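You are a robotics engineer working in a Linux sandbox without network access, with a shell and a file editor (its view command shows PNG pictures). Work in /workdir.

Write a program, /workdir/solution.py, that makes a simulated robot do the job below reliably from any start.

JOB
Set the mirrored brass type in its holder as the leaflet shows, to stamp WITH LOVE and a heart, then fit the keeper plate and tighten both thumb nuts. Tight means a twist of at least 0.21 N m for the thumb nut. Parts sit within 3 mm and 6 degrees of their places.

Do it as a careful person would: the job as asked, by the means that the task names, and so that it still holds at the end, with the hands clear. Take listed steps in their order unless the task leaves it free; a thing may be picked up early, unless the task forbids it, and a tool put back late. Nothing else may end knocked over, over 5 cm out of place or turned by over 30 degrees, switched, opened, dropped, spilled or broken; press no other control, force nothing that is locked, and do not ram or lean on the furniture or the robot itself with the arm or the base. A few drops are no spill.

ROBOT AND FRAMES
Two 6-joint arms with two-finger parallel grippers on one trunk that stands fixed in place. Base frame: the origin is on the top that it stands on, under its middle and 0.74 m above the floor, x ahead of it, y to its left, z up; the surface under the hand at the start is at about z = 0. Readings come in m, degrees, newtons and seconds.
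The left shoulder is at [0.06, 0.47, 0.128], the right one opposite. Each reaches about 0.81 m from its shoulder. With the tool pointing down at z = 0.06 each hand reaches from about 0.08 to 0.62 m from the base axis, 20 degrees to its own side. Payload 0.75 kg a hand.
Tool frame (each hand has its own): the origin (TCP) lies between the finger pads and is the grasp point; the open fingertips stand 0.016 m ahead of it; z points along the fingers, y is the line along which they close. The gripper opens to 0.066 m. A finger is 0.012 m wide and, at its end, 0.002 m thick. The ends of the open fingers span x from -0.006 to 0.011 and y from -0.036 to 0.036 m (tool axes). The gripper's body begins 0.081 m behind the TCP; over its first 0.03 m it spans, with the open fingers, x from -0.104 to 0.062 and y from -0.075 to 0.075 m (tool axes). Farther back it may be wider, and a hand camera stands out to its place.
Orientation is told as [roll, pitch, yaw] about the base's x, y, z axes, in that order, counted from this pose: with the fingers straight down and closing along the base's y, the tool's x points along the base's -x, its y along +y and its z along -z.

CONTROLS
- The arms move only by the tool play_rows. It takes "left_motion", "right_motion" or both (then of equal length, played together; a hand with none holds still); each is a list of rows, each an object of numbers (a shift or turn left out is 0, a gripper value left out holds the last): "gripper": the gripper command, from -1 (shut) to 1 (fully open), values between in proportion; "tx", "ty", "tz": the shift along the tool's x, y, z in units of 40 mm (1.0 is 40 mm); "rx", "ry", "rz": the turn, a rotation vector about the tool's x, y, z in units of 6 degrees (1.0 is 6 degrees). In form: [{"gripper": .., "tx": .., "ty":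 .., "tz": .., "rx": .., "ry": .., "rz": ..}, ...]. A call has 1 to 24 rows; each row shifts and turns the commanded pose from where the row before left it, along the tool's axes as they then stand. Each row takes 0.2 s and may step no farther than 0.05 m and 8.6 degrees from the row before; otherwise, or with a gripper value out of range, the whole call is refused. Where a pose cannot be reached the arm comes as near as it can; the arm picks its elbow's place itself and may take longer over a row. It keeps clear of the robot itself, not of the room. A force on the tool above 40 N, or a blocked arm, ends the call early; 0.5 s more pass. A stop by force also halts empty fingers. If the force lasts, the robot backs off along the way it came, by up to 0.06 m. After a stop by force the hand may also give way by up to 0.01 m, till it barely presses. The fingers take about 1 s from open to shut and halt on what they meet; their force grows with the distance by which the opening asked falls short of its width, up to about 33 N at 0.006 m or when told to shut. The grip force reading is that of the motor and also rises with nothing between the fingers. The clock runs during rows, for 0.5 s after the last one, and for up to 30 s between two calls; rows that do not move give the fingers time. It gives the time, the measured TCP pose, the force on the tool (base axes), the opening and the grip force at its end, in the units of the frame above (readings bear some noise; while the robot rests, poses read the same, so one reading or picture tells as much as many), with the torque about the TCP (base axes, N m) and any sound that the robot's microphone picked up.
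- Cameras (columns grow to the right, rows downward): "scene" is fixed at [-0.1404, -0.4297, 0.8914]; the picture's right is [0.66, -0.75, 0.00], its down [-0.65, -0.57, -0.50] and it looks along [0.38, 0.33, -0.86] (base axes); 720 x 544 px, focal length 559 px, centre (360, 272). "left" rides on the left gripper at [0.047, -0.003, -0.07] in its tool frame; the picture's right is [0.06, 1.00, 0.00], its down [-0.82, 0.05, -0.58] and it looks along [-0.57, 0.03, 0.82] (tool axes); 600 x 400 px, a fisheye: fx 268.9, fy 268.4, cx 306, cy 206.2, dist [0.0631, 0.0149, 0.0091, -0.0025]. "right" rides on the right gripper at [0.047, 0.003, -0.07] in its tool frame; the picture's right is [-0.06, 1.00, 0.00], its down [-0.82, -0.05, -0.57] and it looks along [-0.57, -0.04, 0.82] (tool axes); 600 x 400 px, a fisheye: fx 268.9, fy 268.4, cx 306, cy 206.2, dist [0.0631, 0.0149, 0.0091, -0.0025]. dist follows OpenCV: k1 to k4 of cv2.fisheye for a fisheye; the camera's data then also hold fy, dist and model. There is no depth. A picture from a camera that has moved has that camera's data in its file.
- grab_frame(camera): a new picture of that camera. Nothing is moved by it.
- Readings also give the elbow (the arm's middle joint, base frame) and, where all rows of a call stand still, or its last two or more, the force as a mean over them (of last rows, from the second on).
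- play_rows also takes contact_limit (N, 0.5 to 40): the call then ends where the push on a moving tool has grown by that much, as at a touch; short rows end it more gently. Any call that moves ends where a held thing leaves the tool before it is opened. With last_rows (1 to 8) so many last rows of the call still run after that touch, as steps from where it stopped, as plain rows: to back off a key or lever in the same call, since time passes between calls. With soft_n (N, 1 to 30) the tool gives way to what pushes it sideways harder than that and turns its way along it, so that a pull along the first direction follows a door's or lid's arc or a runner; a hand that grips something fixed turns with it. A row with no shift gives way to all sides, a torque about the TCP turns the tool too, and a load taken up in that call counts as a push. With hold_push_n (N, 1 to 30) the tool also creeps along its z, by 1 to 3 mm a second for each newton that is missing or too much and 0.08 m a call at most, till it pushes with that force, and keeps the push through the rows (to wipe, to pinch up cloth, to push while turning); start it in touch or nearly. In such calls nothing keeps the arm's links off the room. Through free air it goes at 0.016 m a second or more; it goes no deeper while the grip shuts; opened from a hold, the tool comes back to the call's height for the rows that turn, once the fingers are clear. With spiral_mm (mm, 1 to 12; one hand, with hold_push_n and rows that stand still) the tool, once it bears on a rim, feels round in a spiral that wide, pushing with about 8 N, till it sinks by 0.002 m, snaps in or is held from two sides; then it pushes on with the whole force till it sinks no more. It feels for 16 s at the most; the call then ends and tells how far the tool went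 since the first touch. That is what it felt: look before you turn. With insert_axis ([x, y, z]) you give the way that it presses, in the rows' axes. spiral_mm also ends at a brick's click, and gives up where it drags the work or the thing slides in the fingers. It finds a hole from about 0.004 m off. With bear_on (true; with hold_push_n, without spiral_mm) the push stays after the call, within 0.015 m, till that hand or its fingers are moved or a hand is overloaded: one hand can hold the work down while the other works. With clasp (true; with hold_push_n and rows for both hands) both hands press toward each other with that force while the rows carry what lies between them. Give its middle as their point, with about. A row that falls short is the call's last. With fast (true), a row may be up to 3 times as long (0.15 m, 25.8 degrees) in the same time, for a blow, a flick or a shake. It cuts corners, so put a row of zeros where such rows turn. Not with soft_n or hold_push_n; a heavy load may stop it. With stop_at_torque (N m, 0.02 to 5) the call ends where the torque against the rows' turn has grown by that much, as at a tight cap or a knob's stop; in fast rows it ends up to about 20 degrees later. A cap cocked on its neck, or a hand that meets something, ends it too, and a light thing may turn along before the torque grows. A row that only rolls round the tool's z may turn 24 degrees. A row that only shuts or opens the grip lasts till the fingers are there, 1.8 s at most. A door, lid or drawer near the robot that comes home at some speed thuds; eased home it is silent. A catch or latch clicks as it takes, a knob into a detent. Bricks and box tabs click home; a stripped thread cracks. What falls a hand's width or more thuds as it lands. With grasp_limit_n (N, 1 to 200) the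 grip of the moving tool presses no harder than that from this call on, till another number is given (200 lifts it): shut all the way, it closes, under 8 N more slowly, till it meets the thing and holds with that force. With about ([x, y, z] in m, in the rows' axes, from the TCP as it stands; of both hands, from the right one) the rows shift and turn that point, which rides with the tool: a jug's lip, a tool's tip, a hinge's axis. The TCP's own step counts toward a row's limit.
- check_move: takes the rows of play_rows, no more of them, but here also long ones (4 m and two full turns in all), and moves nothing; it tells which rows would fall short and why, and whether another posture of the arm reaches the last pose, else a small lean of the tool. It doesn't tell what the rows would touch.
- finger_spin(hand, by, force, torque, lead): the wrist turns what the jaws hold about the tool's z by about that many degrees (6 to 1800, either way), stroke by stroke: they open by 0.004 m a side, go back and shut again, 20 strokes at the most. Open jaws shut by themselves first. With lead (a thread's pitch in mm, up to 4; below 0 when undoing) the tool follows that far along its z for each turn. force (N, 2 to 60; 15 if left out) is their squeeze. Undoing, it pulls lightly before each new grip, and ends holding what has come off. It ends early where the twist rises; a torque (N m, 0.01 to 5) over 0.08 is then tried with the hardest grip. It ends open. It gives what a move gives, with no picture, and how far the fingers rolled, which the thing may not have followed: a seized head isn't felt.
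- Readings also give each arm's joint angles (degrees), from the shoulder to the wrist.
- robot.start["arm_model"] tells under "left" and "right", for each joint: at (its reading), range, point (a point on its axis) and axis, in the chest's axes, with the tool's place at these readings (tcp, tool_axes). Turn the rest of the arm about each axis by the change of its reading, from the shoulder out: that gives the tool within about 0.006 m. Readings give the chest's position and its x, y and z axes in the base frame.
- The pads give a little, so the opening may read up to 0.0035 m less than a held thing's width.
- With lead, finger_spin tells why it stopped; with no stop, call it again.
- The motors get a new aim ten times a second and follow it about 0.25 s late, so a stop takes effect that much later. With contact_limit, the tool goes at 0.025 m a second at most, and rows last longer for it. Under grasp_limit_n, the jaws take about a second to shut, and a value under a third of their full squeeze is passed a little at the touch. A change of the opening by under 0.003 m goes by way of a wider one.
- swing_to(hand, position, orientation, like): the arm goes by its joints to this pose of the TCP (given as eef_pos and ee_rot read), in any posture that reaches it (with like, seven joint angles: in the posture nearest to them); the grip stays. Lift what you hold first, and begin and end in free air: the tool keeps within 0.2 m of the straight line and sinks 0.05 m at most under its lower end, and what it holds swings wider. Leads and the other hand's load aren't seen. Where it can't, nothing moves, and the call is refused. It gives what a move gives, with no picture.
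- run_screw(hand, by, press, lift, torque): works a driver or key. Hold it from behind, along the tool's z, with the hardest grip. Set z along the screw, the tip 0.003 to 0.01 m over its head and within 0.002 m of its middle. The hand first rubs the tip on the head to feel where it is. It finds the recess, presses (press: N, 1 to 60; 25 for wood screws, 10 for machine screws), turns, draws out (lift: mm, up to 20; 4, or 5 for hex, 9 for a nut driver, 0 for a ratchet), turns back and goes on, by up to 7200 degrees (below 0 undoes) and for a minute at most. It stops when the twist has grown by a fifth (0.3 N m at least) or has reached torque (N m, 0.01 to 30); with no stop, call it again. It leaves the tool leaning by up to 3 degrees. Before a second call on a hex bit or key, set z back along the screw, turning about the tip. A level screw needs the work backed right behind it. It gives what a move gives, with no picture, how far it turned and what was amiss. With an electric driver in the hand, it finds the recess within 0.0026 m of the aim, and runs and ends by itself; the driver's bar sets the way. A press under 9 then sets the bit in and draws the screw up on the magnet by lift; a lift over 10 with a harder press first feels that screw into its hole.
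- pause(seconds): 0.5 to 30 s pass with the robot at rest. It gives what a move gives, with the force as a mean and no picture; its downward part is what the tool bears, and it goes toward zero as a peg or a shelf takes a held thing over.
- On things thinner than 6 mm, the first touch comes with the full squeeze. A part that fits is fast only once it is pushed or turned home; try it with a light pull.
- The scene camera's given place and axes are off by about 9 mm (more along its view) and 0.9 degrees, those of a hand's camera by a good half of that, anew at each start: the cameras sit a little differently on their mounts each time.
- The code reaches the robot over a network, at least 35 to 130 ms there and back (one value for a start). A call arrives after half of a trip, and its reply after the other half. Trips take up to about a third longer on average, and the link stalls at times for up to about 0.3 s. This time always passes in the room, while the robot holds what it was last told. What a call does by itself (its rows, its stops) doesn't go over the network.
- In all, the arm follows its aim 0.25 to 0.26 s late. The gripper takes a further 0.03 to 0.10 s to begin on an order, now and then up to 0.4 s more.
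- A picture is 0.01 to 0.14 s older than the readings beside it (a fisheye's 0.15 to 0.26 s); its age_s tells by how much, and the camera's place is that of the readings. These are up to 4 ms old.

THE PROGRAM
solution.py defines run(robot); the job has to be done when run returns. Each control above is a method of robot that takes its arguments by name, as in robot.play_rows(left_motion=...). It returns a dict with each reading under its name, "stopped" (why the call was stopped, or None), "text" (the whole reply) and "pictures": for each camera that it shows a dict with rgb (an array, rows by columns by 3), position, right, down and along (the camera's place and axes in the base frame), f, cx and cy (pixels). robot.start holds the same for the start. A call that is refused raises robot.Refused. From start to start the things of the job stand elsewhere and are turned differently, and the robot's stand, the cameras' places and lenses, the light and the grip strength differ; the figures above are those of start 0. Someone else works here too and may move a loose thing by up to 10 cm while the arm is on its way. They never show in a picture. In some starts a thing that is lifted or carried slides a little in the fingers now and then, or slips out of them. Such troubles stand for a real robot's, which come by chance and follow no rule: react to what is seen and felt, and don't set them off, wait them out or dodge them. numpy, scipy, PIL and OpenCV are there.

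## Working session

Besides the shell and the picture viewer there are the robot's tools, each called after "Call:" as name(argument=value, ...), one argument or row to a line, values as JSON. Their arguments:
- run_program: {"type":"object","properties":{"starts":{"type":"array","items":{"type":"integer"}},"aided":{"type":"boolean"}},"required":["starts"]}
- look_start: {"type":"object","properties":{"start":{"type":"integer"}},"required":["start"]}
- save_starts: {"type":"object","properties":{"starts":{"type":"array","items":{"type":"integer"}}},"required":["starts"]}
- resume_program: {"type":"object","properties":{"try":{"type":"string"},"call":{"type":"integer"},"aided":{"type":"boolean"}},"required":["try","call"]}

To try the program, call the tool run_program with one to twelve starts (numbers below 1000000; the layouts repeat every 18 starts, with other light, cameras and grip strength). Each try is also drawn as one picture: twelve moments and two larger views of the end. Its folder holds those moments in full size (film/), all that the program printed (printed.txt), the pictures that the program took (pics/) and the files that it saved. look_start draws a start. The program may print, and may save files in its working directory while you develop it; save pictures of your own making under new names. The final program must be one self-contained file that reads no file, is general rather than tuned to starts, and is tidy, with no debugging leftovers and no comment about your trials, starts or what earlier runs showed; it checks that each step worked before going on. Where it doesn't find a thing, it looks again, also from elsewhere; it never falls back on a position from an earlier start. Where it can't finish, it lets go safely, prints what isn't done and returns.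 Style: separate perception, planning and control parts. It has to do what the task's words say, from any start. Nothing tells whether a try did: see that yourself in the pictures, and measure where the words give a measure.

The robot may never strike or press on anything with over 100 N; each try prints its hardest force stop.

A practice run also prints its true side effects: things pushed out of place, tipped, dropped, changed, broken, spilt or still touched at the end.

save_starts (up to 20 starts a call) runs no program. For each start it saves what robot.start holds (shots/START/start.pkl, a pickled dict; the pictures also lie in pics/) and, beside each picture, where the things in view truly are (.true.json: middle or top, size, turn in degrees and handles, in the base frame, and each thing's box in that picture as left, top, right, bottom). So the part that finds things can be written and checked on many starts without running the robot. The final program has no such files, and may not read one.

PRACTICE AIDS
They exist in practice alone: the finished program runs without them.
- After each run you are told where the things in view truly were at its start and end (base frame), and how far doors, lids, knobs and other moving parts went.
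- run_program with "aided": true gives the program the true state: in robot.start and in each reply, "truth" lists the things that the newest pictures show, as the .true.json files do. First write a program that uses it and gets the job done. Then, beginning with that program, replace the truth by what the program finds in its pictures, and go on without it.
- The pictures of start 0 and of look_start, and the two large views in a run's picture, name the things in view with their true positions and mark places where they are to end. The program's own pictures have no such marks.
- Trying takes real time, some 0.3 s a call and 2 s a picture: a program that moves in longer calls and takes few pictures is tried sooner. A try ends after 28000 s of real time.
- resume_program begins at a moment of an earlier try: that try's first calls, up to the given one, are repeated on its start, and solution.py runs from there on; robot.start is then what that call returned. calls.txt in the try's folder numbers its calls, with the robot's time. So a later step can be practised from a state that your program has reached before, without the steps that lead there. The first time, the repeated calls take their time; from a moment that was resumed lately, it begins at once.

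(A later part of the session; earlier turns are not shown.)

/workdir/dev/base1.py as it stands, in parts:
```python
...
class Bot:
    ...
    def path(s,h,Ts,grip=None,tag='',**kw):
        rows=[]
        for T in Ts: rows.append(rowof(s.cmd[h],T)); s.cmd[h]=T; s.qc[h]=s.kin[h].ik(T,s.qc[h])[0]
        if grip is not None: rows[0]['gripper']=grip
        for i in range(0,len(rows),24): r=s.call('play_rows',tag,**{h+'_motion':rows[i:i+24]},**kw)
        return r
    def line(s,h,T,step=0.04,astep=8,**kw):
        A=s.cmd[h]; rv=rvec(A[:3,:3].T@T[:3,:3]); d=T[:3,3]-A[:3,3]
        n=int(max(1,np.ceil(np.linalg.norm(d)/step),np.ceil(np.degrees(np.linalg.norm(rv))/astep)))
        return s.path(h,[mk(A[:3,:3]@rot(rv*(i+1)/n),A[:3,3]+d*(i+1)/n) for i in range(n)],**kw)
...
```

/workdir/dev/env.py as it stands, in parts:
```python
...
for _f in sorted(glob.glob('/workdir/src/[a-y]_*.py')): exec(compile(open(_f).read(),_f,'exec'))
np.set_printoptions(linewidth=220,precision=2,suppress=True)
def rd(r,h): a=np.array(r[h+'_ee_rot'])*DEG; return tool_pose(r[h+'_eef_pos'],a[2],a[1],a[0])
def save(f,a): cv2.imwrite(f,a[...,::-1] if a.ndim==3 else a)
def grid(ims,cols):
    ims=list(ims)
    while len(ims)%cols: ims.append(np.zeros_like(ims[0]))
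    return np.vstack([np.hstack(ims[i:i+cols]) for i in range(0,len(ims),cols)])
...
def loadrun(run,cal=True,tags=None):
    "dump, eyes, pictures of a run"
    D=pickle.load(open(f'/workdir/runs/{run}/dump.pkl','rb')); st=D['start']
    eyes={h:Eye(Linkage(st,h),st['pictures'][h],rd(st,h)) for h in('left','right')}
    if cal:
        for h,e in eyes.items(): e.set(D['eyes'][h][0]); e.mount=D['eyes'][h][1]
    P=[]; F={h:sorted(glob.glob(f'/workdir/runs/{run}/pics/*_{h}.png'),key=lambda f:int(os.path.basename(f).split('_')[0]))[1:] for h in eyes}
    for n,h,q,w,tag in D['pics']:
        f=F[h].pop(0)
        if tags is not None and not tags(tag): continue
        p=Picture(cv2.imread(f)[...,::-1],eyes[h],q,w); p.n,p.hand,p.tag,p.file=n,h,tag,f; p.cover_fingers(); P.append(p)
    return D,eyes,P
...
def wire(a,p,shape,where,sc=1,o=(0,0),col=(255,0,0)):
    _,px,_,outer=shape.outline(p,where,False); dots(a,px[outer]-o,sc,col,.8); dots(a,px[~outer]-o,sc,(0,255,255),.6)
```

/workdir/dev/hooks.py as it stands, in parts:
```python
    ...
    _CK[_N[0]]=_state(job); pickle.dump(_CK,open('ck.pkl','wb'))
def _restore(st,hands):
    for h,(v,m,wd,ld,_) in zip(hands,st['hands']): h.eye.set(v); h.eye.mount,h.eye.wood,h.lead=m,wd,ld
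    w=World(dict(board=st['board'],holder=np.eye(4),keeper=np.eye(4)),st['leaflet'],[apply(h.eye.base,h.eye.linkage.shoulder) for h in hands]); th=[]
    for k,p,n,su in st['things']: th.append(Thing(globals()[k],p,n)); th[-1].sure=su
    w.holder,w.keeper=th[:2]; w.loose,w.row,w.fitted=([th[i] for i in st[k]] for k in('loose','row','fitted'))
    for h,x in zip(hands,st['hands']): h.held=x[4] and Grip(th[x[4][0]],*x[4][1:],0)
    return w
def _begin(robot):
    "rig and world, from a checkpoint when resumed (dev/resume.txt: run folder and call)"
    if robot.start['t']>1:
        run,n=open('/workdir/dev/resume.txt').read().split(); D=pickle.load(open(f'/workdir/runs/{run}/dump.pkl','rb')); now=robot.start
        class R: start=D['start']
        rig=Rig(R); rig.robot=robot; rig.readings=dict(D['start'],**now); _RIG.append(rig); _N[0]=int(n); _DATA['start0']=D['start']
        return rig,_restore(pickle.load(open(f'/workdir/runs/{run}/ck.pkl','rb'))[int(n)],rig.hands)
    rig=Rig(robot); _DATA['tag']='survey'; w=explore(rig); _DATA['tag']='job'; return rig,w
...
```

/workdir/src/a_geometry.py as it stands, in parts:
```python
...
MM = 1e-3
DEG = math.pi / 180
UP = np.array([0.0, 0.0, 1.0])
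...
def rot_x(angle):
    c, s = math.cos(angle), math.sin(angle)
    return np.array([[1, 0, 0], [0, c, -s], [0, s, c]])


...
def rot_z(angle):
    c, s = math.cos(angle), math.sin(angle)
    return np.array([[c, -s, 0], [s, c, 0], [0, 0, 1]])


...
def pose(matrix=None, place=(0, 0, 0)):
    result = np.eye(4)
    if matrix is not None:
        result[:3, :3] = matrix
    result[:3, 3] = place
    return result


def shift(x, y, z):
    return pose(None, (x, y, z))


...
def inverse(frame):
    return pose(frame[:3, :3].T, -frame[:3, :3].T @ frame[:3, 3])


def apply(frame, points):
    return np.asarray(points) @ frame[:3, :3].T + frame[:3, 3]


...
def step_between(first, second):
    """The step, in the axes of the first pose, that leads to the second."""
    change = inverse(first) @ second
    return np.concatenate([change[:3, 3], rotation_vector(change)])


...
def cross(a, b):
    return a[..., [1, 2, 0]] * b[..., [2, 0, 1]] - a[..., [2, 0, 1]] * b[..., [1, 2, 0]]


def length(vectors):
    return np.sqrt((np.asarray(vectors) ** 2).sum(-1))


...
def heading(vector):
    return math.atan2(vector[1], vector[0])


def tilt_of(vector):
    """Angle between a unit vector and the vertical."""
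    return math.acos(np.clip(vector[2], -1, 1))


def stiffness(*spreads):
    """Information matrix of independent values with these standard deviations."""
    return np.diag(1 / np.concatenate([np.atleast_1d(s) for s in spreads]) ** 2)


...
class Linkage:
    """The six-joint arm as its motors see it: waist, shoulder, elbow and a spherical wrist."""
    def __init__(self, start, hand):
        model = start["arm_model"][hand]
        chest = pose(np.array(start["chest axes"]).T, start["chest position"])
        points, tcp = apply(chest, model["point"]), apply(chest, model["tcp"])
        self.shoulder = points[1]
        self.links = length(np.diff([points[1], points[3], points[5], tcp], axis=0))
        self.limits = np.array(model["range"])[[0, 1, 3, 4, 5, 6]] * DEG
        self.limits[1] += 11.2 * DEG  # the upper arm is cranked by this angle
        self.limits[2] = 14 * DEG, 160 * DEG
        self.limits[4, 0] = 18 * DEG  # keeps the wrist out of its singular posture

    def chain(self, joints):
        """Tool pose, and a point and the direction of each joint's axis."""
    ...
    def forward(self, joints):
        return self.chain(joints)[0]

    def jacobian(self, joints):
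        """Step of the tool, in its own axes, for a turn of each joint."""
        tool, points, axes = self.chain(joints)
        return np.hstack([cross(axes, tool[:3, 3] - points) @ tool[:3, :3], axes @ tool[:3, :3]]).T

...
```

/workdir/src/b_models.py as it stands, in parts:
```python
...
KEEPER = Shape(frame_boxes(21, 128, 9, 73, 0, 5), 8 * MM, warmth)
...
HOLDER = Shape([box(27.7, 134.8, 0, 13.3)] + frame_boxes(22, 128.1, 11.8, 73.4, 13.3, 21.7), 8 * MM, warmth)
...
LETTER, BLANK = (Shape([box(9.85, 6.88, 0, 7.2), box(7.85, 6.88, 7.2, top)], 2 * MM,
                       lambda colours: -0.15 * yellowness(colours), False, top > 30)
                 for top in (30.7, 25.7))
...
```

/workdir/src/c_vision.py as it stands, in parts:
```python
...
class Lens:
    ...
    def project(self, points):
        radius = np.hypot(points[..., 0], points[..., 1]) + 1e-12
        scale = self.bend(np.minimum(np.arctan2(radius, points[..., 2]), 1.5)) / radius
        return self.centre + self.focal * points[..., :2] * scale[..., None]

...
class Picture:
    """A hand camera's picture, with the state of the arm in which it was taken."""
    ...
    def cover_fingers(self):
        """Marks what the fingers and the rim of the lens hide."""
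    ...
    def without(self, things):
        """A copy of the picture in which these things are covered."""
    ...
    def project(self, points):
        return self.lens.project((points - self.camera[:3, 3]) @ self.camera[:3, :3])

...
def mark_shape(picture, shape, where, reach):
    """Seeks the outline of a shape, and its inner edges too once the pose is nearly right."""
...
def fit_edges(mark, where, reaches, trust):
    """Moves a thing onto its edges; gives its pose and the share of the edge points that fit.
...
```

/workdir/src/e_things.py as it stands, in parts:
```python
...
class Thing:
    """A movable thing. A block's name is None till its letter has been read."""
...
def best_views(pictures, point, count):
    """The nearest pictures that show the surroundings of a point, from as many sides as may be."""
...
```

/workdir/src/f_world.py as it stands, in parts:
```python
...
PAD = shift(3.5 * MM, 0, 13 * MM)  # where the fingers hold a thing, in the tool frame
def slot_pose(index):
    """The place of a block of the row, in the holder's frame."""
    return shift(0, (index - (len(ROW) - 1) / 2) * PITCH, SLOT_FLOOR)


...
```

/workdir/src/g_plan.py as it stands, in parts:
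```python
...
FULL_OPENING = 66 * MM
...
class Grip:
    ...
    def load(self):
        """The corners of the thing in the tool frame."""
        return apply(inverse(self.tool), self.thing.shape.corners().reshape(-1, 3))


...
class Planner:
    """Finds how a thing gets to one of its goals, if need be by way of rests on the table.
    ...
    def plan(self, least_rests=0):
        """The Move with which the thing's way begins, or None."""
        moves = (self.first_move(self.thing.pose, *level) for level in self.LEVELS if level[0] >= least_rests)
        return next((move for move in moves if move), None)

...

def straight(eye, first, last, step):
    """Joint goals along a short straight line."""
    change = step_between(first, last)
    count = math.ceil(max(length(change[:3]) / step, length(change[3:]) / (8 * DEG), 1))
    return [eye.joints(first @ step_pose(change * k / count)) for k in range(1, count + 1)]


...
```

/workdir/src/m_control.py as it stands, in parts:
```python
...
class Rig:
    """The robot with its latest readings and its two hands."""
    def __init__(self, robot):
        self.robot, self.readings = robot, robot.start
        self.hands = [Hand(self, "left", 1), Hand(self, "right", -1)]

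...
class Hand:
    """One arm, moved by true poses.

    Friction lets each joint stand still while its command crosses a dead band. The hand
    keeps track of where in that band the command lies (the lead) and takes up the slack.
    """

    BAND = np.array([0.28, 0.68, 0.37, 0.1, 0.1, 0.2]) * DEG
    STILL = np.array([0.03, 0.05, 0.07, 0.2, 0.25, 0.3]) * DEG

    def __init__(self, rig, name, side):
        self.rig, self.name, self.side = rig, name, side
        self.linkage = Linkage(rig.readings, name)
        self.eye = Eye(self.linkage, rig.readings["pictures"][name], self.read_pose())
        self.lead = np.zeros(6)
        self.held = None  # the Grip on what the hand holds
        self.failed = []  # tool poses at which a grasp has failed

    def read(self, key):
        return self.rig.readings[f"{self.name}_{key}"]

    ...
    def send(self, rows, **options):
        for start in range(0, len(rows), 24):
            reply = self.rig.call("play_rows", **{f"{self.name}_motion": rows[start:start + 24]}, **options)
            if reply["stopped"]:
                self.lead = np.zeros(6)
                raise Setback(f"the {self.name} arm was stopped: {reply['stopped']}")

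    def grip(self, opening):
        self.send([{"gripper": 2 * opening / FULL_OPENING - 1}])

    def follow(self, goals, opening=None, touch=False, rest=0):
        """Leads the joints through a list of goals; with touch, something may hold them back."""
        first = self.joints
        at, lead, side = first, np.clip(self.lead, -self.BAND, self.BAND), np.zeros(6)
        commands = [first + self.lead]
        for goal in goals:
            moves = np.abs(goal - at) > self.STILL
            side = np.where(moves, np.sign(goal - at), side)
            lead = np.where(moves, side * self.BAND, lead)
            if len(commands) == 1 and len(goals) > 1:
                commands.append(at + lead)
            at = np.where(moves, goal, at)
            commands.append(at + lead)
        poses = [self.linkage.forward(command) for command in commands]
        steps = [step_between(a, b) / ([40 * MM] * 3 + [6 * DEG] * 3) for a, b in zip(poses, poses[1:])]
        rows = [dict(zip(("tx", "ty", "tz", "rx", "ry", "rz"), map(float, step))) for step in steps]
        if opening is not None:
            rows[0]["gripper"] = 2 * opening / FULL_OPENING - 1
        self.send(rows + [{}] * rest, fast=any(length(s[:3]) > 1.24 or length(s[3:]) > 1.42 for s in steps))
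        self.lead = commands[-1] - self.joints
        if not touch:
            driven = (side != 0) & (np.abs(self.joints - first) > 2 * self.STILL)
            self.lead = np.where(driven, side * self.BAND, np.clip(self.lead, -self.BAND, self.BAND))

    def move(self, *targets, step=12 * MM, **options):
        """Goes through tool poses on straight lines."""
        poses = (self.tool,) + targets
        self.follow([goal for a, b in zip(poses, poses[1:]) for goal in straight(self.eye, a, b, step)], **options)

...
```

```bash
cd /workdir; cat > dev/mv2.py <<'E'
exec(open('/workdir/dev/env.py').read())
import matplotlib; 
E
python3 -c "import matplotlib" 2>&1; cat > dev/mv2.py <<'E'
exec(open('/workdir/dev/env.py').read())
def feats(L,q):
    tool,pts,ax=L.chain(q); T=lambda p,j: float(cross(p-pts[j],-UP)@ax[j])
    return np.array([[T(pts[2],j)*(j==1),T(pts[3],j)*(j in(1,2)),cross(tool[:3,2]*.1,-UP)@ax[j],cross(tool[:3,0]*.1,-UP)@ax[j]] for j in range(6)])
ims=[]
for s in(8,12,13):
  D=pickle.load(open(f'/workdir/runs/013_start{s}/dump.pkl','rb'))
  for h in('left','right'):
    L=Linkage(D['start'],h); M=[m for m in D['mov'] if m['hand']==h]; F=np.array([feats(L,m['q1']) for m in M])
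    lead=np.array([m['cs'][-1]-m['q1'] for m in M])/DEG; dq=np.array([m['q1']-m['q0'] for m in M])/DEG; kind=np.array([m['kind'] for m in M]); dc=np.array([m['cs'][-1]-m['cs'][0] for m in M])/DEG
    if h=='left' or s==8:
      row=[]
      for j in range(6):
        a=np.full((200,220,3),255,np.uint8); x={0:np.arange(len(M))/len(M),1:F[:,1,1]/.6,2:F[:,2,1]/.6+.25}.get(j,F[:,j,3]*4+.5)
        for v in(-1,0,1): cv2.line(a,(0,100-50*v),(220,100-50*v),(200,200,200))
        for i in range(len(M)):
            col=(150,150,150) if abs(dq[i,j])<.2 else((255,0,0) if dq[i,j]>0 else(0,0,255)); p=(int(10+200*x[i]),int(100-50*lead[i,j]))
            cv2.circle(a,p,2,col,-1) if kind[i]=='small' else cv2.drawMarker(a,p,col,cv2.MARKER_CROSS if kind[i]=='ease' else cv2.MARKER_SQUARE,7)
        a[:,-1]=0;a[-1]=0; row.append(a)
      ims+=row
    out=''
    for j in range(6):
        k=(kind=='small')&(abs(dq[:,j])>.2)&(dq[:,j]*dc[:,j]>0); sg=np.sign(dq[:,j]); g={0:[],1:[F[:,1,1]],2:[F[:,2,1]],3:[F[:,3,3],F[:,3,2]],4:[F[:,4,3],F[:,4,2]],5:[F[:,5,3]]}[j]
        X=np.column_stack([sg*0+1,sg]+g+([sg*g[0]] if j in(1,2) else [])); c=np.linalg.lstsq(X[k],lead[k,j],rcond=None)[0]; out+=f' q{j}{c} s={np.std(lead[k,j]-X[k]@c):.2f}'
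    print(s,h[0],out)
save('/tmp/m.png',grid(ims,6))
E
python3 dev/mv2.py
```

```text
Traceback (most recent call last):
  File "<string>", line 1, in <module>
    import matplotlib
ModuleNotFoundError: No module named 'matplotlib'
8 l  q0[-0.01  0.26] s=0.14 q1[ 1.21  0.19 -3.55  1.07] s=0.20 q2[ -7.59   4.93  26.41 -15.79] s=0.32 q3[-0.35  0.11 -0.62  1.54] s=0.25 q4[ 0.18  0.09  2.12 -1.98] s=0.26 q5[  0.06   0.3  -10.46] s=0.26
8 r  q0[-0.05  0.23] s=0.13 q1[ 1.03 -0.09 -3.25  1.67] s=0.19 q2[-8.17  0.65 28.48 -0.74] s=0.35 q3[ 0.31  0.13 -1.45  1.47] s=0.27 q4[ 0.23  0.19 -1.61  6.56] s=0.32 q5[-0.19  0.25 30.35] s=0.27
12 l  q0[0.21 0.36] s=0.17 q1[ 0.99  0.1  -2.55  1.28] s=0.18 q2[-2.56  0.52  8.13 -0.21] s=0.26 q3[-0.44  0.09  2.4  -0.84] s=0.42 q4[-0.3   0.07 -1.02  0.1 ] s=0.26 q5[  0.4    0.21 -41.25] s=0.44
12 r  q0[0.   0.29] s=0.14 q1[ 1.14  0.37 -3.4   0.65] s=0.16 q2[-1.32  0.61  4.46 -0.88] s=0.34 q3[ 0.3   0.16 -0.15  2.26] s=0.19 q4[-0.11  0.08 -0.8  -0.38] s=0.26 q5[-0.01  0.23 12.79] s=0.24
13 l  q0[0.12 0.21] s=0.12 q1[ 1.9   0.05 -4.71  1.34] s=0.14 q2[-5.16  1.74 17.98 -4.63] s=0.20 q3[-0.37  0.13 -0.24  4.47] s=0.22 q4[-0.23  0.11 -0.23 -2.57] s=0.23 q5[  0.22   0.3  -11.03] s=0.24
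13 r  q0[0.01 0.31] s=0.11 q1[ 1.23 -0.08 -3.35  1.59] s=0.13 q2[-0.78  1.26  2.79 -3.19] s=0.22 q3[0.12 0.11 0.32 0.57] s=0.25 q4[-0.07  0.12  0.13 -3.72] s=0.19 q5[ 0.1   0.26 19.26] s=0.23
```

View /tmp/m.png

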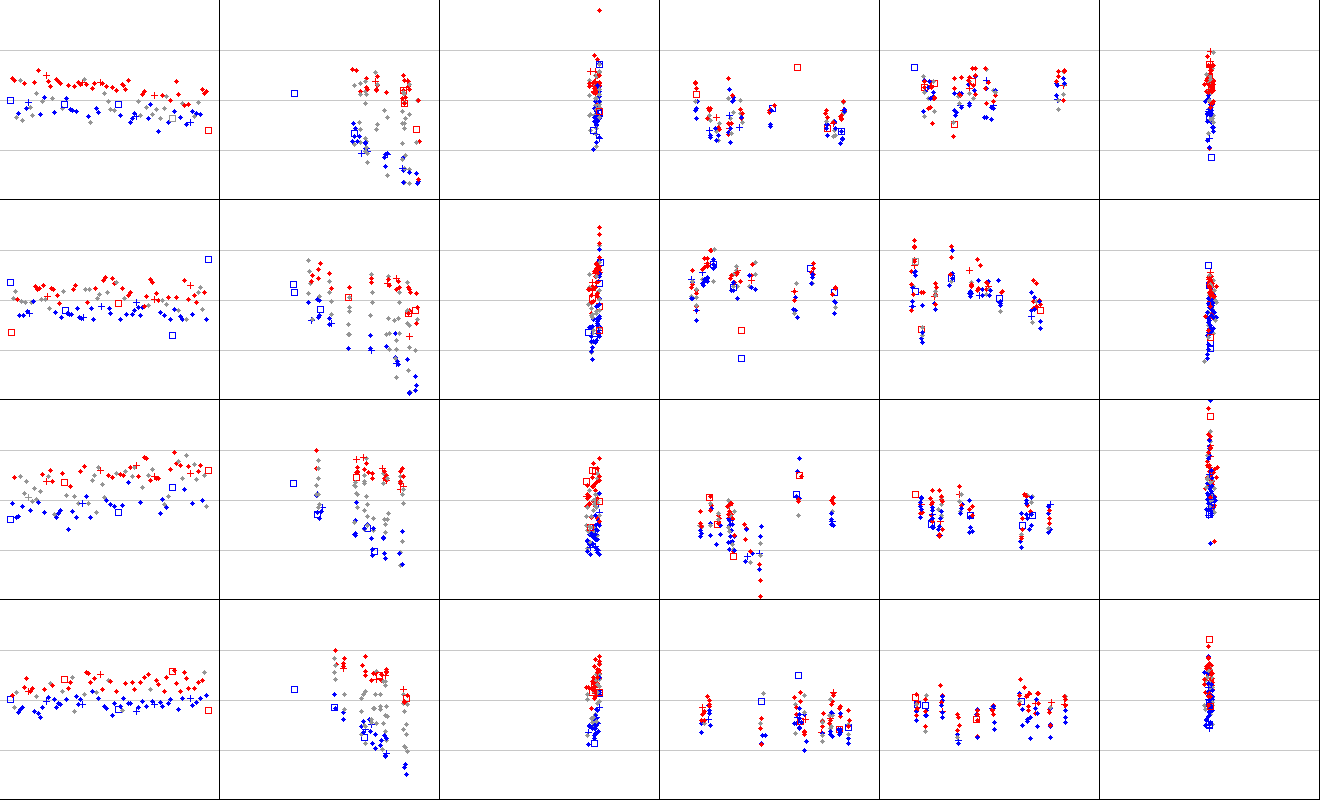

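```bash
cd /workdir; cat > dev/mv3.py <<'E'
exec(open('/workdir/dev/env.py').read())
R=[]
for s in(8,12,13):
  D=pickle.load(open(f'/workdir/runs/013_start{s}/dump.pkl','rb'))
  for h in('left','right'):
    L=Linkage(D['start'],h); M=[m for m in D['mov'] if m['hand']==h]; g=0
    for m in M:
        if m['kind']!='small': g+=1
        R.append(dict(m,g=(s,h,g),ld=(m['cs'][-1]-m['q1'])/DEG,dq=(m['q1']-m['q0'])/DEG,dc=(m['cs'][-1]-m['cs'][0])/DEG,v=(m['cs'][-1-m['rest']]-m['cs'][-2-m['rest']])/DEG,r=length((L.chain(m['q1'])[1][3]-L.shoulder)[:2]),J=L.jacobian(m['q1'])))
G={k:i for i,k in enumerate(dict.fromkeys(r['g'] for r in R))}
res=np.full((len(R),6),np.nan)
for j in range(6):
    K=[i for i,r in enumerate(R) if r['kind']=='small' and abs(r['dq'][j])>.1 and r['dq'][j]*r['dc'][j]>0 and abs(r['dc'][j])>(.8,1.4,1.,.8,.8,.8)[j]]
    X=[];y=[]
    for i in K:
        r=R[i]; sg=np.sign(r['dq'][j]); e=np.zeros(len(G)); e[G[r['g']]]=1
        X.append(np.r_[sg,sg*(r['r']-.45),r['v'][j],sg*(r['rest']>0),r['dc'][j],e]); y.append(r['ld'][j])
    X=np.array(X);y=np.array(y); c=np.linalg.lstsq(X,y,rcond=None)[0]; e=y-X@c; res[K,j]=e; dof=len(K)-np.linalg.matrix_rank(X)
    print(j,len(K),'side,side*r,v,side*rest,dc',np.round(c[:5],3).tolist(),'sigma %.3f'%np.sqrt((e**2).sum()/dof),'mad %.3f'%(1.48*np.median(abs(e))*np.sqrt(len(K)/dof)))
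    for kind in('ease','travel'):
        E=[np.sign(r['dq'][j])*(r['ld'][j]-c[5+G[r['g']]]) for r in R if r['kind']==kind and abs(r['dq'][j])>4 and c[5+G[r['g']]]!=0 and abs(c[5+G[r['g']]])>1e-6]; print('   ',kind,'%.2f+-%.2f'%(np.mean(E),np.std(E)),end='')
    print()
k=~np.isnan(res).any(1); print(k.sum()); print(np.corrcoef(res[k].T)); print('cart',np.std([R[i]['J']@res[i]*DEG for i in np.flatnonzero(k)],0)/([MM]*3+[DEG]*3))
for r in R[10:28]: print(r['kind'][:2],len(r['cs'])-1,r['rest'],r['dc'],r['dq'],r['ld'])
E
python3 dev/mv3.py
```

```text
0 249 side,side*r,v,side*rest,dc [0.325, -0.187, -0.093, -0.03, 0.012] sigma 0.117 mad 0.096
    ease 0.30+-0.11    travel 0.20+-0.24
1 138 side,side*r,v,side*rest,dc [0.496, 1.203, 0.022, 0.007, 0.078] sigma 0.167 mad 0.117
    ease 0.62+-0.17    travel 0.61+-0.15
2 162 side,side*r,v,side*rest,dc [0.521, -0.108, 0.059, -0.134, -0.06] sigma 0.301 mad 0.246
    ease 0.42+-0.28    travel 0.35+-0.35
3 259 side,side*r,v,side*rest,dc [0.099, 0.047, 0.024, -0.031, 0.036] sigma 0.143 mad 0.133
    ease 0.12+-0.18    travel 0.01+-0.26
4 269 side,side*r,v,side*rest,dc [0.129, -0.036, 0.019, -0.012, 0.008] sigma 0.206 mad 0.177
    ease 0.11+-0.24    travel 0.05+-0.21
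5 233 side,side*r,v,side*rest,dc [0.301, 0.198, 0.061, 0.004, -0.056] sigma 0.205 mad 0.169
    ease 0.33+-0.22    travel 0.39+-0.27
136
[[ 1.   -0.02 -0.08 -0.42  0.05  0.45]
 [-0.02  1.   -0.8  -0.06  0.6   0.05]
 [-0.08 -0.8   1.    0.04 -0.72 -0.14]
 [-0.42 -0.06  0.04  1.    0.1  -0.58]
 [ 0.05  0.6  -0.72  0.1   1.    0.03]
 [ 0.45  0.05 -0.14 -0.58  0.03  1.  ]]
cart [0.66 0.62 0.69 0.14 0.12 0.13]
sm 7 2 [-0.26 -0.23 -0.26 -0.22 -0.19  0.28] [-0.17 -0.19  0.11 -0.21 -0.17  0.59] [-0.14 -1.08  0.19 -0.57 -0.    0.65]
sm 3 0 [-0.24 -0.27  0.3   0.26 -0.19  0.25] [-0.07 -0.09  0.01  0.06 -0.01  0.21] [-0.31 -1.25  0.48 -0.37 -0.19  0.69]
sm 5 0 [ 1.86 -1.93 -1.92  1.54 -1.81 -2.09] [ 1.19 -2.21 -0.95  1.65 -2.1  -1.43] [ 0.35 -0.97 -0.49 -0.48  0.1   0.03]
sm 3 0 [-0.23  0.18 -0.26  0.27 -0.29 -0.27] [-0.   -0.01 -0.25  0.48 -0.52 -0.63] [ 0.12 -0.78 -0.5  -0.69  0.33  0.4 ]
sm 3 2 [ 0.68  0.98  0.75 -0.93  0.75  0.86] [ 0.2   0.03  0.1  -0.97  0.71  0.4 ] [ 0.6   0.17  0.15 -0.65  0.37  0.86]
sm 5 0 [-2.03  2.18  1.61  1.56  1.89  1.94] [-1.15  1.93  1.62  1.38  1.69  2.11] [-0.28  0.43  0.14 -0.47  0.56  0.69]
sm 1 0 [ 0.22 -0.24  0.19 -0.2   0.28  0.24] [-0.03  0.08  0.13  0.    0.38 -0.01] [-0.04  0.1   0.21 -0.67  0.46  0.95]
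sm 7 2 [-1.93  1.4   1.39 -2.   -1.44 -1.49] [-2.02  1.31  1.3  -1.82 -1.27 -0.87] [ 0.05  0.2   0.29 -0.85  0.29  0.32]
ea 6 1 [ 9.45  3.49 -9.98 -0.29  3.63  9.08] [ 9.01  3.32 -9.   -0.58  3.62  8.63] [ 0.49  0.37 -0.68 -0.56  0.3   0.77]
sm 3 2 [ 0.2   0.23 -0.28  0.29  0.24  0.24] [ 0.32  0.06 -0.02  0.   -0.03  0.42] [ 0.37  0.55 -0.93 -0.26  0.57  0.59]
sm 7 2 [ 0.26  0.23  0.2   0.29 -0.19 -0.19] [ 0.36  0.56 -0.51  0.03  0.39  0.25] [ 0.27  0.22 -0.22 -0.01 -0.01  0.15]
sm 5 0 [-0.19  0.2   0.26  0.22  0.28  0.3 ] [0.06 0.23 0.05 0.59 0.16 0.11] [ 0.02  0.19 -0.01 -0.38  0.11  0.33]
sm 7 2 [-0.62 -0.71  0.86  0.9  -0.77 -0.79] [-0.34  0.07  0.67  0.72 -1.1  -0.36] [-0.25 -0.59  0.17 -0.2   0.44 -0.09]
sm 7 2 [ 1.39  1.58 -1.97 -2.11  2.07  1.71] [ 0.73  0.52 -0.95 -1.95  1.91  1.17] [ 0.41  0.47 -0.85 -0.35  0.59  0.45]
sm 3 0 [ 0.18  0.2   0.21 -0.19 -0.3   0.23] [ 0.21  0.38 -0.08 -0.1  -0.02  0.34] [ 0.37  0.29 -0.56 -0.44  0.31  0.34]
sm 5 0 [ 0.74 -0.77  0.72  0.9   0.95 -0.67] [ 0.77  0.01  0.21  0.73  0.7  -0.28] [ 0.34 -0.49 -0.05 -0.26  0.56 -0.05]
sm 5 2 [-0.68  0.96 -0.62  0.91 -0.92  0.94] [-0.18  0.16 -0.02  0.91 -0.68  0.48] [-0.17  0.31 -0.66 -0.26  0.33  0.4 ]
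tr 17 1 [ -12.99   27.19  -48.91   -1.23   19.05 -223.31] [ -13.06   28.08  -50.28   -0.86   19.87 -222.55] [-0.09 -0.59  0.71 -0.63 -0.48 -0.36]
```

```bash
cd /workdir; python3 - <<'E'
f='/workdir/src/m_control.py'; s=open(f).read()
a=s.index('    BAND = '); b=s.index('    def __init__(self, rig, name, side)')
s=s[:a]+'    STILL = np.array([0.06, 0.08, 0.1, 0.1, 0.1, 0.1]) * DEG\n\n'+s[b:]
s=s.replace('''    Friction lets each joint stand still while its command crosses a dead band. The hand
    keeps track of where in that band the command lies (the lead) and takes up the slack.''','''    Friction lets each joint stand still while its command crosses a dead band. The hand keeps
    track of how far the command lies from the middle of that band (the lead) and takes up the slack.''')
a=s.index('    def follow('); b=s.index('    def move(self')
s=s[:a]+'''    def dead_band(self, joints):
        """Middle and half width of each joint's dead band; the shoulder's grows with the reach."""
        upper, fore, _ = self.linkage.links
        reach = upper * math.sin(joints[1]) + fore * math.sin(joints[1] + joints[2]) - 0.45
        return (np.array([0, -3.4 * reach, 0, 0, 0, 0]) * DEG,
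                np.array([0.3, 0.58 + 1.3 * reach, 0.4, 0.12, 0.13, 0.27]) * DEG)

    def follow(self, goals, opening=None, touch=False, rest=0):
        """Leads the joints through a list of goals; with touch, something may hold them back."""
        first = self.joints
        at, side = first, np.zeros(6)
        commands = [first + self.dead_band(first)[0] + self.lead]
        for goal in goals:
            moves = np.abs(goal - at) > self.STILL
            side, at = np.where(moves, np.sign(goal - at), side), np.where(moves, goal, at)
            for joints in [first, goal] if len(commands) == 1 and len(goals) > 1 else [goal]:
                middle, band = self.dead_band(joints)
                commands.append(joints + middle + side * band)
        poses = [self.linkage.forward(command) for command in commands]
        steps = [step_between(a, b) / ([40 * MM] * 3 + [6 * DEG] * 3) for a, b in zip(poses, poses[1:])]
        rows = [dict(zip(("tx", "ty", "tz", "rx", "ry", "rz"), map(float, step))) for step in steps]
        if opening is not None:
            rows[0]["gripper"] = 2 * opening / FULL_OPENING - 1
        self.send(rows + [{}] * rest, fast=any(length(s[:3]) > 1.24 or length(s[3:]) > 1.42 for s in steps))
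        middle, band = self.dead_band(self.joints)
        self.lead = commands[-1] - middle - self.joints
        if not touch:
            travel = np.abs(self.joints - first)
            driven = (side != 0) & (travel > self.STILL)
            surprise = np.where(driven, side * band, np.clip(self.lead, -band, band)) - self.lead
            self.lead += surprise * (1 if travel.max() > 12 * DEG or np.abs(surprise).max() > 0.9 * DEG else 0.5)

'''+s[b:]
s=s.replace('''        self.follow([goal for a, b in zip(poses, poses[1:]) for goal in straight(self.eye, a, b, step)], **options)''','''        goals = [goal for a, b in zip(poses, poses[1:]) for goal in straight(self.eye, a, b, step)]
        self.follow(eased(self.joints, goals), **options)''')
open(f,'w').write(s)
f='/workdir/src/g_plan.py'; s=open(f).read()
s=s.replace('''def straight(''','''def eased(first, goals):
    """Joint goals with a last step that slows down, so that the arm does not overshoot."""
    while True:
        before, last = ([first] + goals)[-2:]
        if np.abs(last - before)[:3].max() < 1.2 * DEG and np.abs(last - before).max() < 3 * DEG:
            return goals
        goals = goals[:-1] + [before + 0.6 * (last - before), last]


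def straight(''')
s=s.replace('''                  for k in range(1, count + 1)]
    return goals''','''                  for k in range(1, count + 1)]
    return eased(stops[0], goals)''')
open(f,'w').write(s)
f='/workdir/src/a_geometry.py'; s=open(f).read()
s=s.replace('self.limits[2] = 14 * DEG','self.limits[2] = 19 * DEG'); open(f,'w').write(s)
E
cat >> dev/env.py <<'E'
_h=open('/workdir/dev/hooks.py').read(); exec(_h[_h.index('def _restore'):_h.index('def _begin')])
def log(*a): print(*a)
def loadck(run,n=None,pics=False):
    "rig, world (at the last checkpoint <= n), pictures"
    D=pickle.load(open(f'/workdir/runs/{run}/dump.pkl','rb')); CK=pickle.load(open(f'/workdir/runs/{run}/ck.pkl','rb'))
    class R: start=D['start']
    rig=Rig(R); w=_restore(CK[max([k for k in CK if n is None or k<=n] or [min(CK)])],rig.hands); return rig,w
def getpic(run,n,rig):
    D=pickle.load(open(f'/workdir/runs/{run}/dump.pkl','rb')); i=[p[0] for p in D['pics']].index(n); _,h,q,w,_=D['pics'][i]
    F=sorted(glob.glob(f'/workdir/runs/{run}/pics/*_{h}.png'),key=lambda f:int(os.path.basename(f).split('_')[0])); own=[p[0] for p in D['pics'] if p[1]==h]
    f=F[len(F)-len(own)+own.index(n)]; p=Picture(cv2.imread(f)[...,::-1],rig.hands[h=='right'].eye,q,w); p.cover_fingers(); p.n=n; return p
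E
cat > dev/w1.py <<'E'
exec(open('/workdir/dev/env.py').read())
run='011_start8'; ims=[]
for n in (73,88,105,137):
    rig,w=loadck(run,n); p=getpic(run,n,rig); h0=loadck(run,0)[1].holder.pose
    a=cv2.resize(p.rgb[:300,120:480],None,fx=2,fy=2,interpolation=cv2.INTER_CUBIC); wire(a,p,HOLDER,h0,2,np.array([120,0])); ims.append(a)
save('/tmp/m.png',grid(ims,2))
rig,w=loadck('012_start2'); th=[b for b in w.blocks if not b.standing]
for b in th:
    print(b.pose[:3]); pl=Planner(w,rig.hands,b,[w.holder.pose@slot_pose(1)]); print([(m.hand.name,round(m.ease,2),round(m.grip.cost,1)) for m in pl.moves(b.pose,False)][:9], pl.plan())
E
python3 dev/w1.py
```

```text
[[-0.02  0.   -1.    0.14]
 [-1.    0.    0.02  0.05]
 [ 0.    1.    0.    0.01]]
[('left', 1.0, 0.0), ('right', 1.0, 0.0), ('left', 1.0, 0.2), ('left', 1.0, 0.2), ('right', 1.0, 0.2), ('right', 1.0, 0.2), ('left', 1.0, 0.4), ('left', 1.0, 0.4), ('right', 1.0, 0.4)] <__main__.Move object at 0x7f0e01a69780>
[[ 0.52  0.   -0.86  0.13]
 [-0.86  0.   -0.52 -0.25]
 [ 0.    1.    0.    0.01]]
[('right', 1.0, 0.0), ('right', 1.0, 0.0), ('right', 1.0, 0.2), ('right', 1.0, 0.2), ('right', 1.0, 0.2), ('right', 1.0, 0.4), ('right', 1.0, 0.2), ('right', 1.0, 0.4), ('right', 1.0, 0.4)] <__main__.Move object at 0x7f0e01a69780>
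[[ 1.   -0.    0.07  0.24]
 [ 0.07  0.   -1.   -0.26]
 [ 0.    1.    0.    0.01]]
[('right', 1.0, 0.0), ('right', 1.0, 0.0), ('right', 1.0, 0.2), ('right', 1.0, 0.2), ('right', 1.0, 0.2), ('right', 1.0, 0.2), ('right', 1.0, 0.4), ('right', 1.0, 0.4), ('right', 1.0, 0.4)] <__main__.Move object at 0x7f0e01a69fd0>
```

View /tmp/m.png

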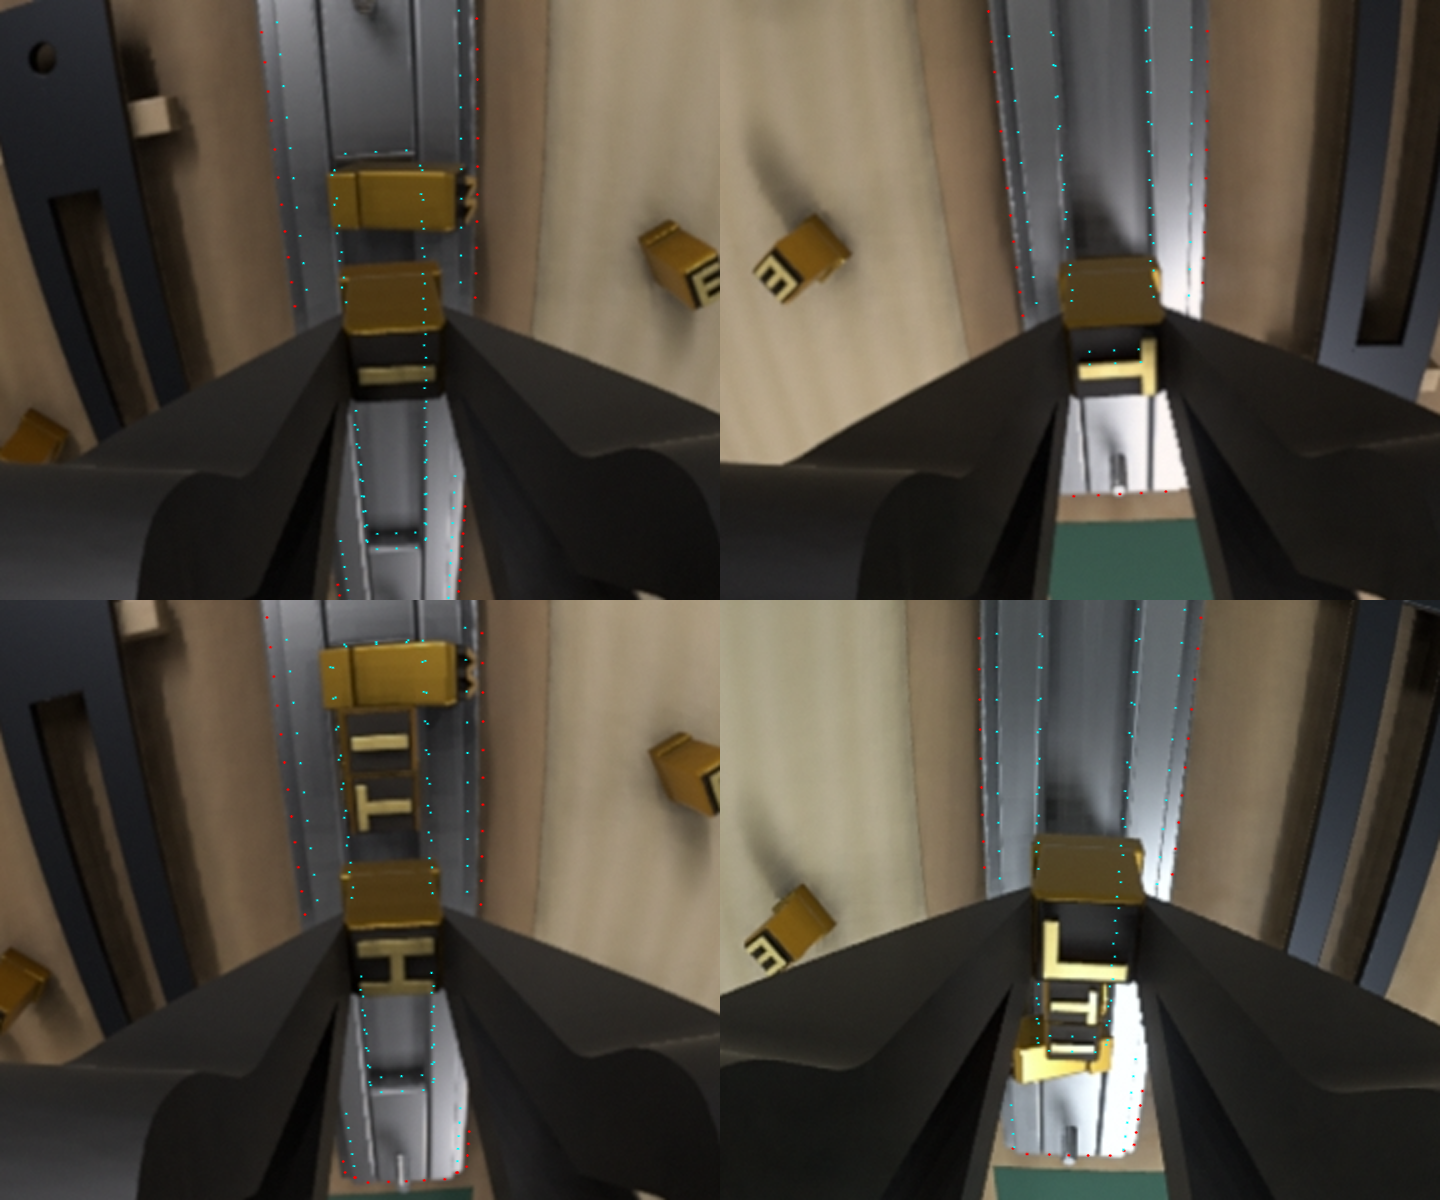

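```bash
cd /workdir; cat > dev/w2.py <<'E'
exec(open('/workdir/dev/env.py').read())
import re
for run in sys.argv[1:]:
  L=open(f'/workdir/runs/{run}/log.txt').read(); w0=loadck(run,0)[1]; h0=w0.holder.pose; k0=w0.keeper.pose; rel=inverse(h0)@k0
  for n,tag in re.findall(r'\[(\d+) t=[^\]]*\]\s+(holder|again|row)',L):
    n=int(n); rig,w=loadck(run,n-1); p=getpic(run,n,rig); tool=p.eye.tool(p.joints); held=[Thing(LETTER,tool@PAD@pose(rot_x(180*DEG)@rot_z(90*DEG))@shift(0,0,-.024))]
    v=p.without(w.row+held); at=np.array([0,(inverse(h0)@tool)[1,3],.02]); tr=stiffness([2*MM]*2,.4*MM,[.15*DEG]*2,1*DEG)
    def mk(shapes):
        def mark(where,reach):
            out=[]
            for sh,r in shapes:
                for m in mark_shape(v,sh,where@r,reach): m.points=apply(r,m.points); out.append(m)
            return out
        wh,s=fit_edges(mark,h0,(6,3,2),tr); return f'{(apply(inverse(h0)@wh,at)-at)*1e3} {heading((inverse(h0)@wh)[:3,0])/DEG:5.2f} {s:.2f}'
    H=(HOLDER,np.eye(4)); K=(KEEPER,rel)
    if tag!='again': print(n,tag[:3],'lr'[p.eye is rig.hands[1].eye],'+' if tool[1,0]>0 else '-',mk([H]),'|',mk([K]),'|',mk([H,K]))
E
sed -i 's/^np.set_printoptions(linewidth=220,precision=2,suppress=True)$/np.set_printoptions(linewidth=220,precision=2,suppress=True,sign=" ",floatmode="fixed")/' dev/env.py; python3 dev/w2.py 011_start8 012_start12 012_start2
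```

```text
56 hol l + [ 0.08 -0.40 -0.31] -0.29 0.86 | [ 0.20 -0.44  0.11] -0.10 1.00 | [ 0.15 -0.17 -0.00] -0.19 0.93
63 row l + [ 0.16 -1.30  0.15] -0.13 0.80 | [ 0.83 -0.35  0.39] -0.11 1.00 | [ 0.22 -0.39  1.01] -0.22 0.83
73 hol r - [ 0.55  1.07 -0.06] -0.18 0.76 | [ 0.71  1.27 -0.07] -0.01 0.84 | [ 0.59  1.53  0.03] -0.16 0.78
80 row r - [ 0.84 -0.22  0.65] -0.05 0.60 | [ 2.44  0.49  0.36]  0.33 0.79 | [ 0.83  0.96  1.17] -0.05 0.52
88 hol r + [-0.11  0.44 -0.34] -0.18 0.83 | [ 0.19  0.75  0.15]  0.18 0.98 | [ 0.07  1.07  0.20]  0.03 0.95
95 row r + [-0.44 -2.33  0.80]  0.19 0.78 | [ 1.55  0.09  0.40]  0.39 0.96 | [-0.40 -1.96  1.21]  0.17 0.60
105 hol r - [ 1.15  0.53  0.03] -0.16 0.79 | [ 1.42  0.41  0.07] -0.03 0.84 | [ 1.19  0.48  0.28] -0.08 0.80
112 row r - [-0.22  0.03  0.09] -0.22 0.35 | [ 3.60  0.10  0.34]  0.48 0.65 | [-0.23  1.06  0.11] -0.21 0.25
122 hol l + [ 0.31 -0.40 -0.36] -0.09 0.78 | [ 0.30  0.01  0.05] -0.05 1.00 | [ 0.34 -0.17 -0.15] -0.10 0.86
129 row l + [ 0.26 -1.25  0.14]  0.02 0.72 | [ 0.88  0.03  0.32] -0.09 1.00 | [ 0.34 -0.77  0.84] -0.08 0.84
137 hol l + [ 0.24 -0.30 -0.21]  0.05 0.75 | [ 0.39 -0.49  0.09]  0.11 0.98 | [ 0.29 -0.10  0.08]  0.04 0.85
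144 row l + [-0.01 -1.79  0.45]  0.01 0.66 | [ 0.97 -0.03  0.40]  0.00 0.98 | [ 0.09 -1.26  1.24] -0.07 0.82
153 hol l + [ 0.26 -0.21 -0.26] -0.08 0.78 | [ 0.37 -0.40  0.09] -0.08 1.00 | [ 0.30 -0.25  0.04] -0.11 0.85
160 row l + [ 0.08 -0.29  0.03] -0.02 0.66 | [ 0.68 -0.71  0.35] -0.03 1.00 | [ 0.16 -0.53  0.80] -0.12 0.75
182 hol l + [ 0.22 -1.00 -0.13] -0.08 0.75 | [ 0.41 -1.00  0.11] -0.05 0.98 | [ 0.28 -0.95  0.21] -0.12 0.79
189 row l + [ 0.58 -0.42  0.28]  0.00 0.65 | [ 2.13 -0.92  0.15] -0.29 0.72 | [ 0.68 -1.17  1.01] -0.11 0.71
199 hol l - [-0.08 -0.18 -0.22]  0.01 0.83 | [-0.18  0.03  0.05]  0.02 0.87 | [-0.08 -0.20 -0.14] -0.00 0.85
206 row l - [-0.37  1.01  0.59] -0.34 0.85 | [ 0.38  0.37  0.38] -0.09 1.00 | [-0.31  0.30  1.26] -0.27 0.88
214 hol l + [ 0.56 -0.92 -0.08]  0.02 0.74 | [ 0.64 -0.36  0.28] -0.01 1.00 | [ 0.60 -0.38  0.31]  0.00 0.79
221 row l + [ 0.03  0.13  0.18] -0.01 0.66 | [ 1.07  0.54  0.35] -0.31 0.95 | [ 0.18  0.03  1.19] -0.13 0.72
70 hol r - [ 0.25  0.44  0.32] -0.10 0.90 | [ 0.51  0.60  0.06]  0.03 0.83 | [ 0.26  0.80  0.41] -0.08 0.88
77 row r - [ 0.36  1.00  0.00] -0.11 0.87 | [ 0.33  1.16  0.07]  0.11 0.78 | [ 0.37  1.38  0.01] -0.09 0.84
85 hol r - [ 0.29 -0.20  0.07] -0.00 0.83 | [ 0.51  0.69  0.11]  0.19 0.87 | [ 0.32  0.94  0.30]  0.03 0.85
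92 row r - [ 0.10 -0.24  0.66] -0.28 0.65 | [ 1.99 -0.32  0.30]  0.23 0.81 | [ 0.57  0.43  1.67] -0.03 0.75
70 hol r - [ 0.58  1.02  0.03] -0.06 0.86 | [ 0.55  1.00  0.02] -0.02 0.78 | [ 0.58  1.04 -0.00] -0.05 0.82
77 row r - [ 0.07  0.04  0.68] -0.12 0.70 | [ 0.54 -0.10  0.45] -0.04 0.93 | [ 0.11  0.02  1.04] -0.09 0.78
```

```bash
cd /workdir; head -1 runs/012_start2/log.txt; cat > dev/w3.py <<'E'
exec(open('/workdir/dev/env.py').read())
rig,w=loadck(sys.argv[1],int(sys.argv[2]) if len(sys.argv)>2 else None)
for t in w.loose: print(t.name,t.middle*1e3,round(tilt_of(t.pose[:3,2])/DEG),t.sure,end='; ')
print(w.leaflet[:3,3],w.board[:3,3])
E
python3 dev/w3.py 012_start2
```

```text
[47 t=56 cpu=17] world [('blank', 0), ('T', 0), (None, 90), ('O', 0), (None, 90), ('W', 0), ('L', 0), ('heart', 0), (None, 90), ('E', 0), ('A', 0), ('N', 0), ('L', 0), ('S', 0), (None, 0), ('nut', 0), ('nut', 0)]
blank [ 255.73  345.89   20.87] 0 False; T [ 363.51 -127.99   23.45] 0 False; None [ 124.92   49.93    6.98] 90 False; O [ 112.45  108.67   15.39] 0 False; None [ 119.75 -262.60    7.06] 90 False; L [ 139.47 -193.92   15.46] 0 False; heart [ 148.53  229.42   23.43] 0 False; None [ 244.07 -278.38    6.93] 90 False; E [ 199.88 -247.66   23.38] 0 False; A [ 184.47  281.92   23.41] 0 False; N [ 239.93  252.42   23.42] 0 False; L [  80.30  362.68   15.33] 0 False; S [ 294.95  253.42   23.37] 0 False; None [  75.26  379.48   15.36] 0 False; nut [379.23 -52.43  14.44] 0 False; nut [ 322.36  358.37   14.47] 0 False; [ 0.45  0.12  0.00] [ 0.27  0.05 -0.00]
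```

```bash
cd /workdir; cat > dev/w4.py <<'E'
exec(open('/workdir/dev/env.py').read())
run=sys.argv[1]; pt=np.array(list(map(float,sys.argv[2].split(','))))*MM; rig,w=loadck(run,0); D=pickle.load(open(f'/workdir/runs/{run}/dump.pkl','rb'))
P=[getpic(run,p[0],rig) for p in D['pics'] if p[4]=='survey']; ims=[]
for p in best_views(P,pt,8):
    c=np.round(p.project(pt)).astype(int); r=50; a=cv2.copyMakeBorder(p.rgb*(.6+.4*p.clear[...,None]),r,r,r,r,0).astype(np.uint8)[c[1]:c[1]+2*r,c[0]:c[0]+2*r]; a=cv2.resize(a,None,fx=3,fy=3,interpolation=cv2.INTER_CUBIC)
    for t in w.loose:
        if length(t.middle-pt)<.06: wire(a,p,t.shape,t.pose,3,c-r)
    cv2.putText(a,str(p.n),(3,15),0,.5,(255,255,255)); ims.append(a)
save('/tmp/m.png',grid(ims,4))
E
python3 dev/w4.py 012_start2 80,363,15
```

```text
(no output)
```

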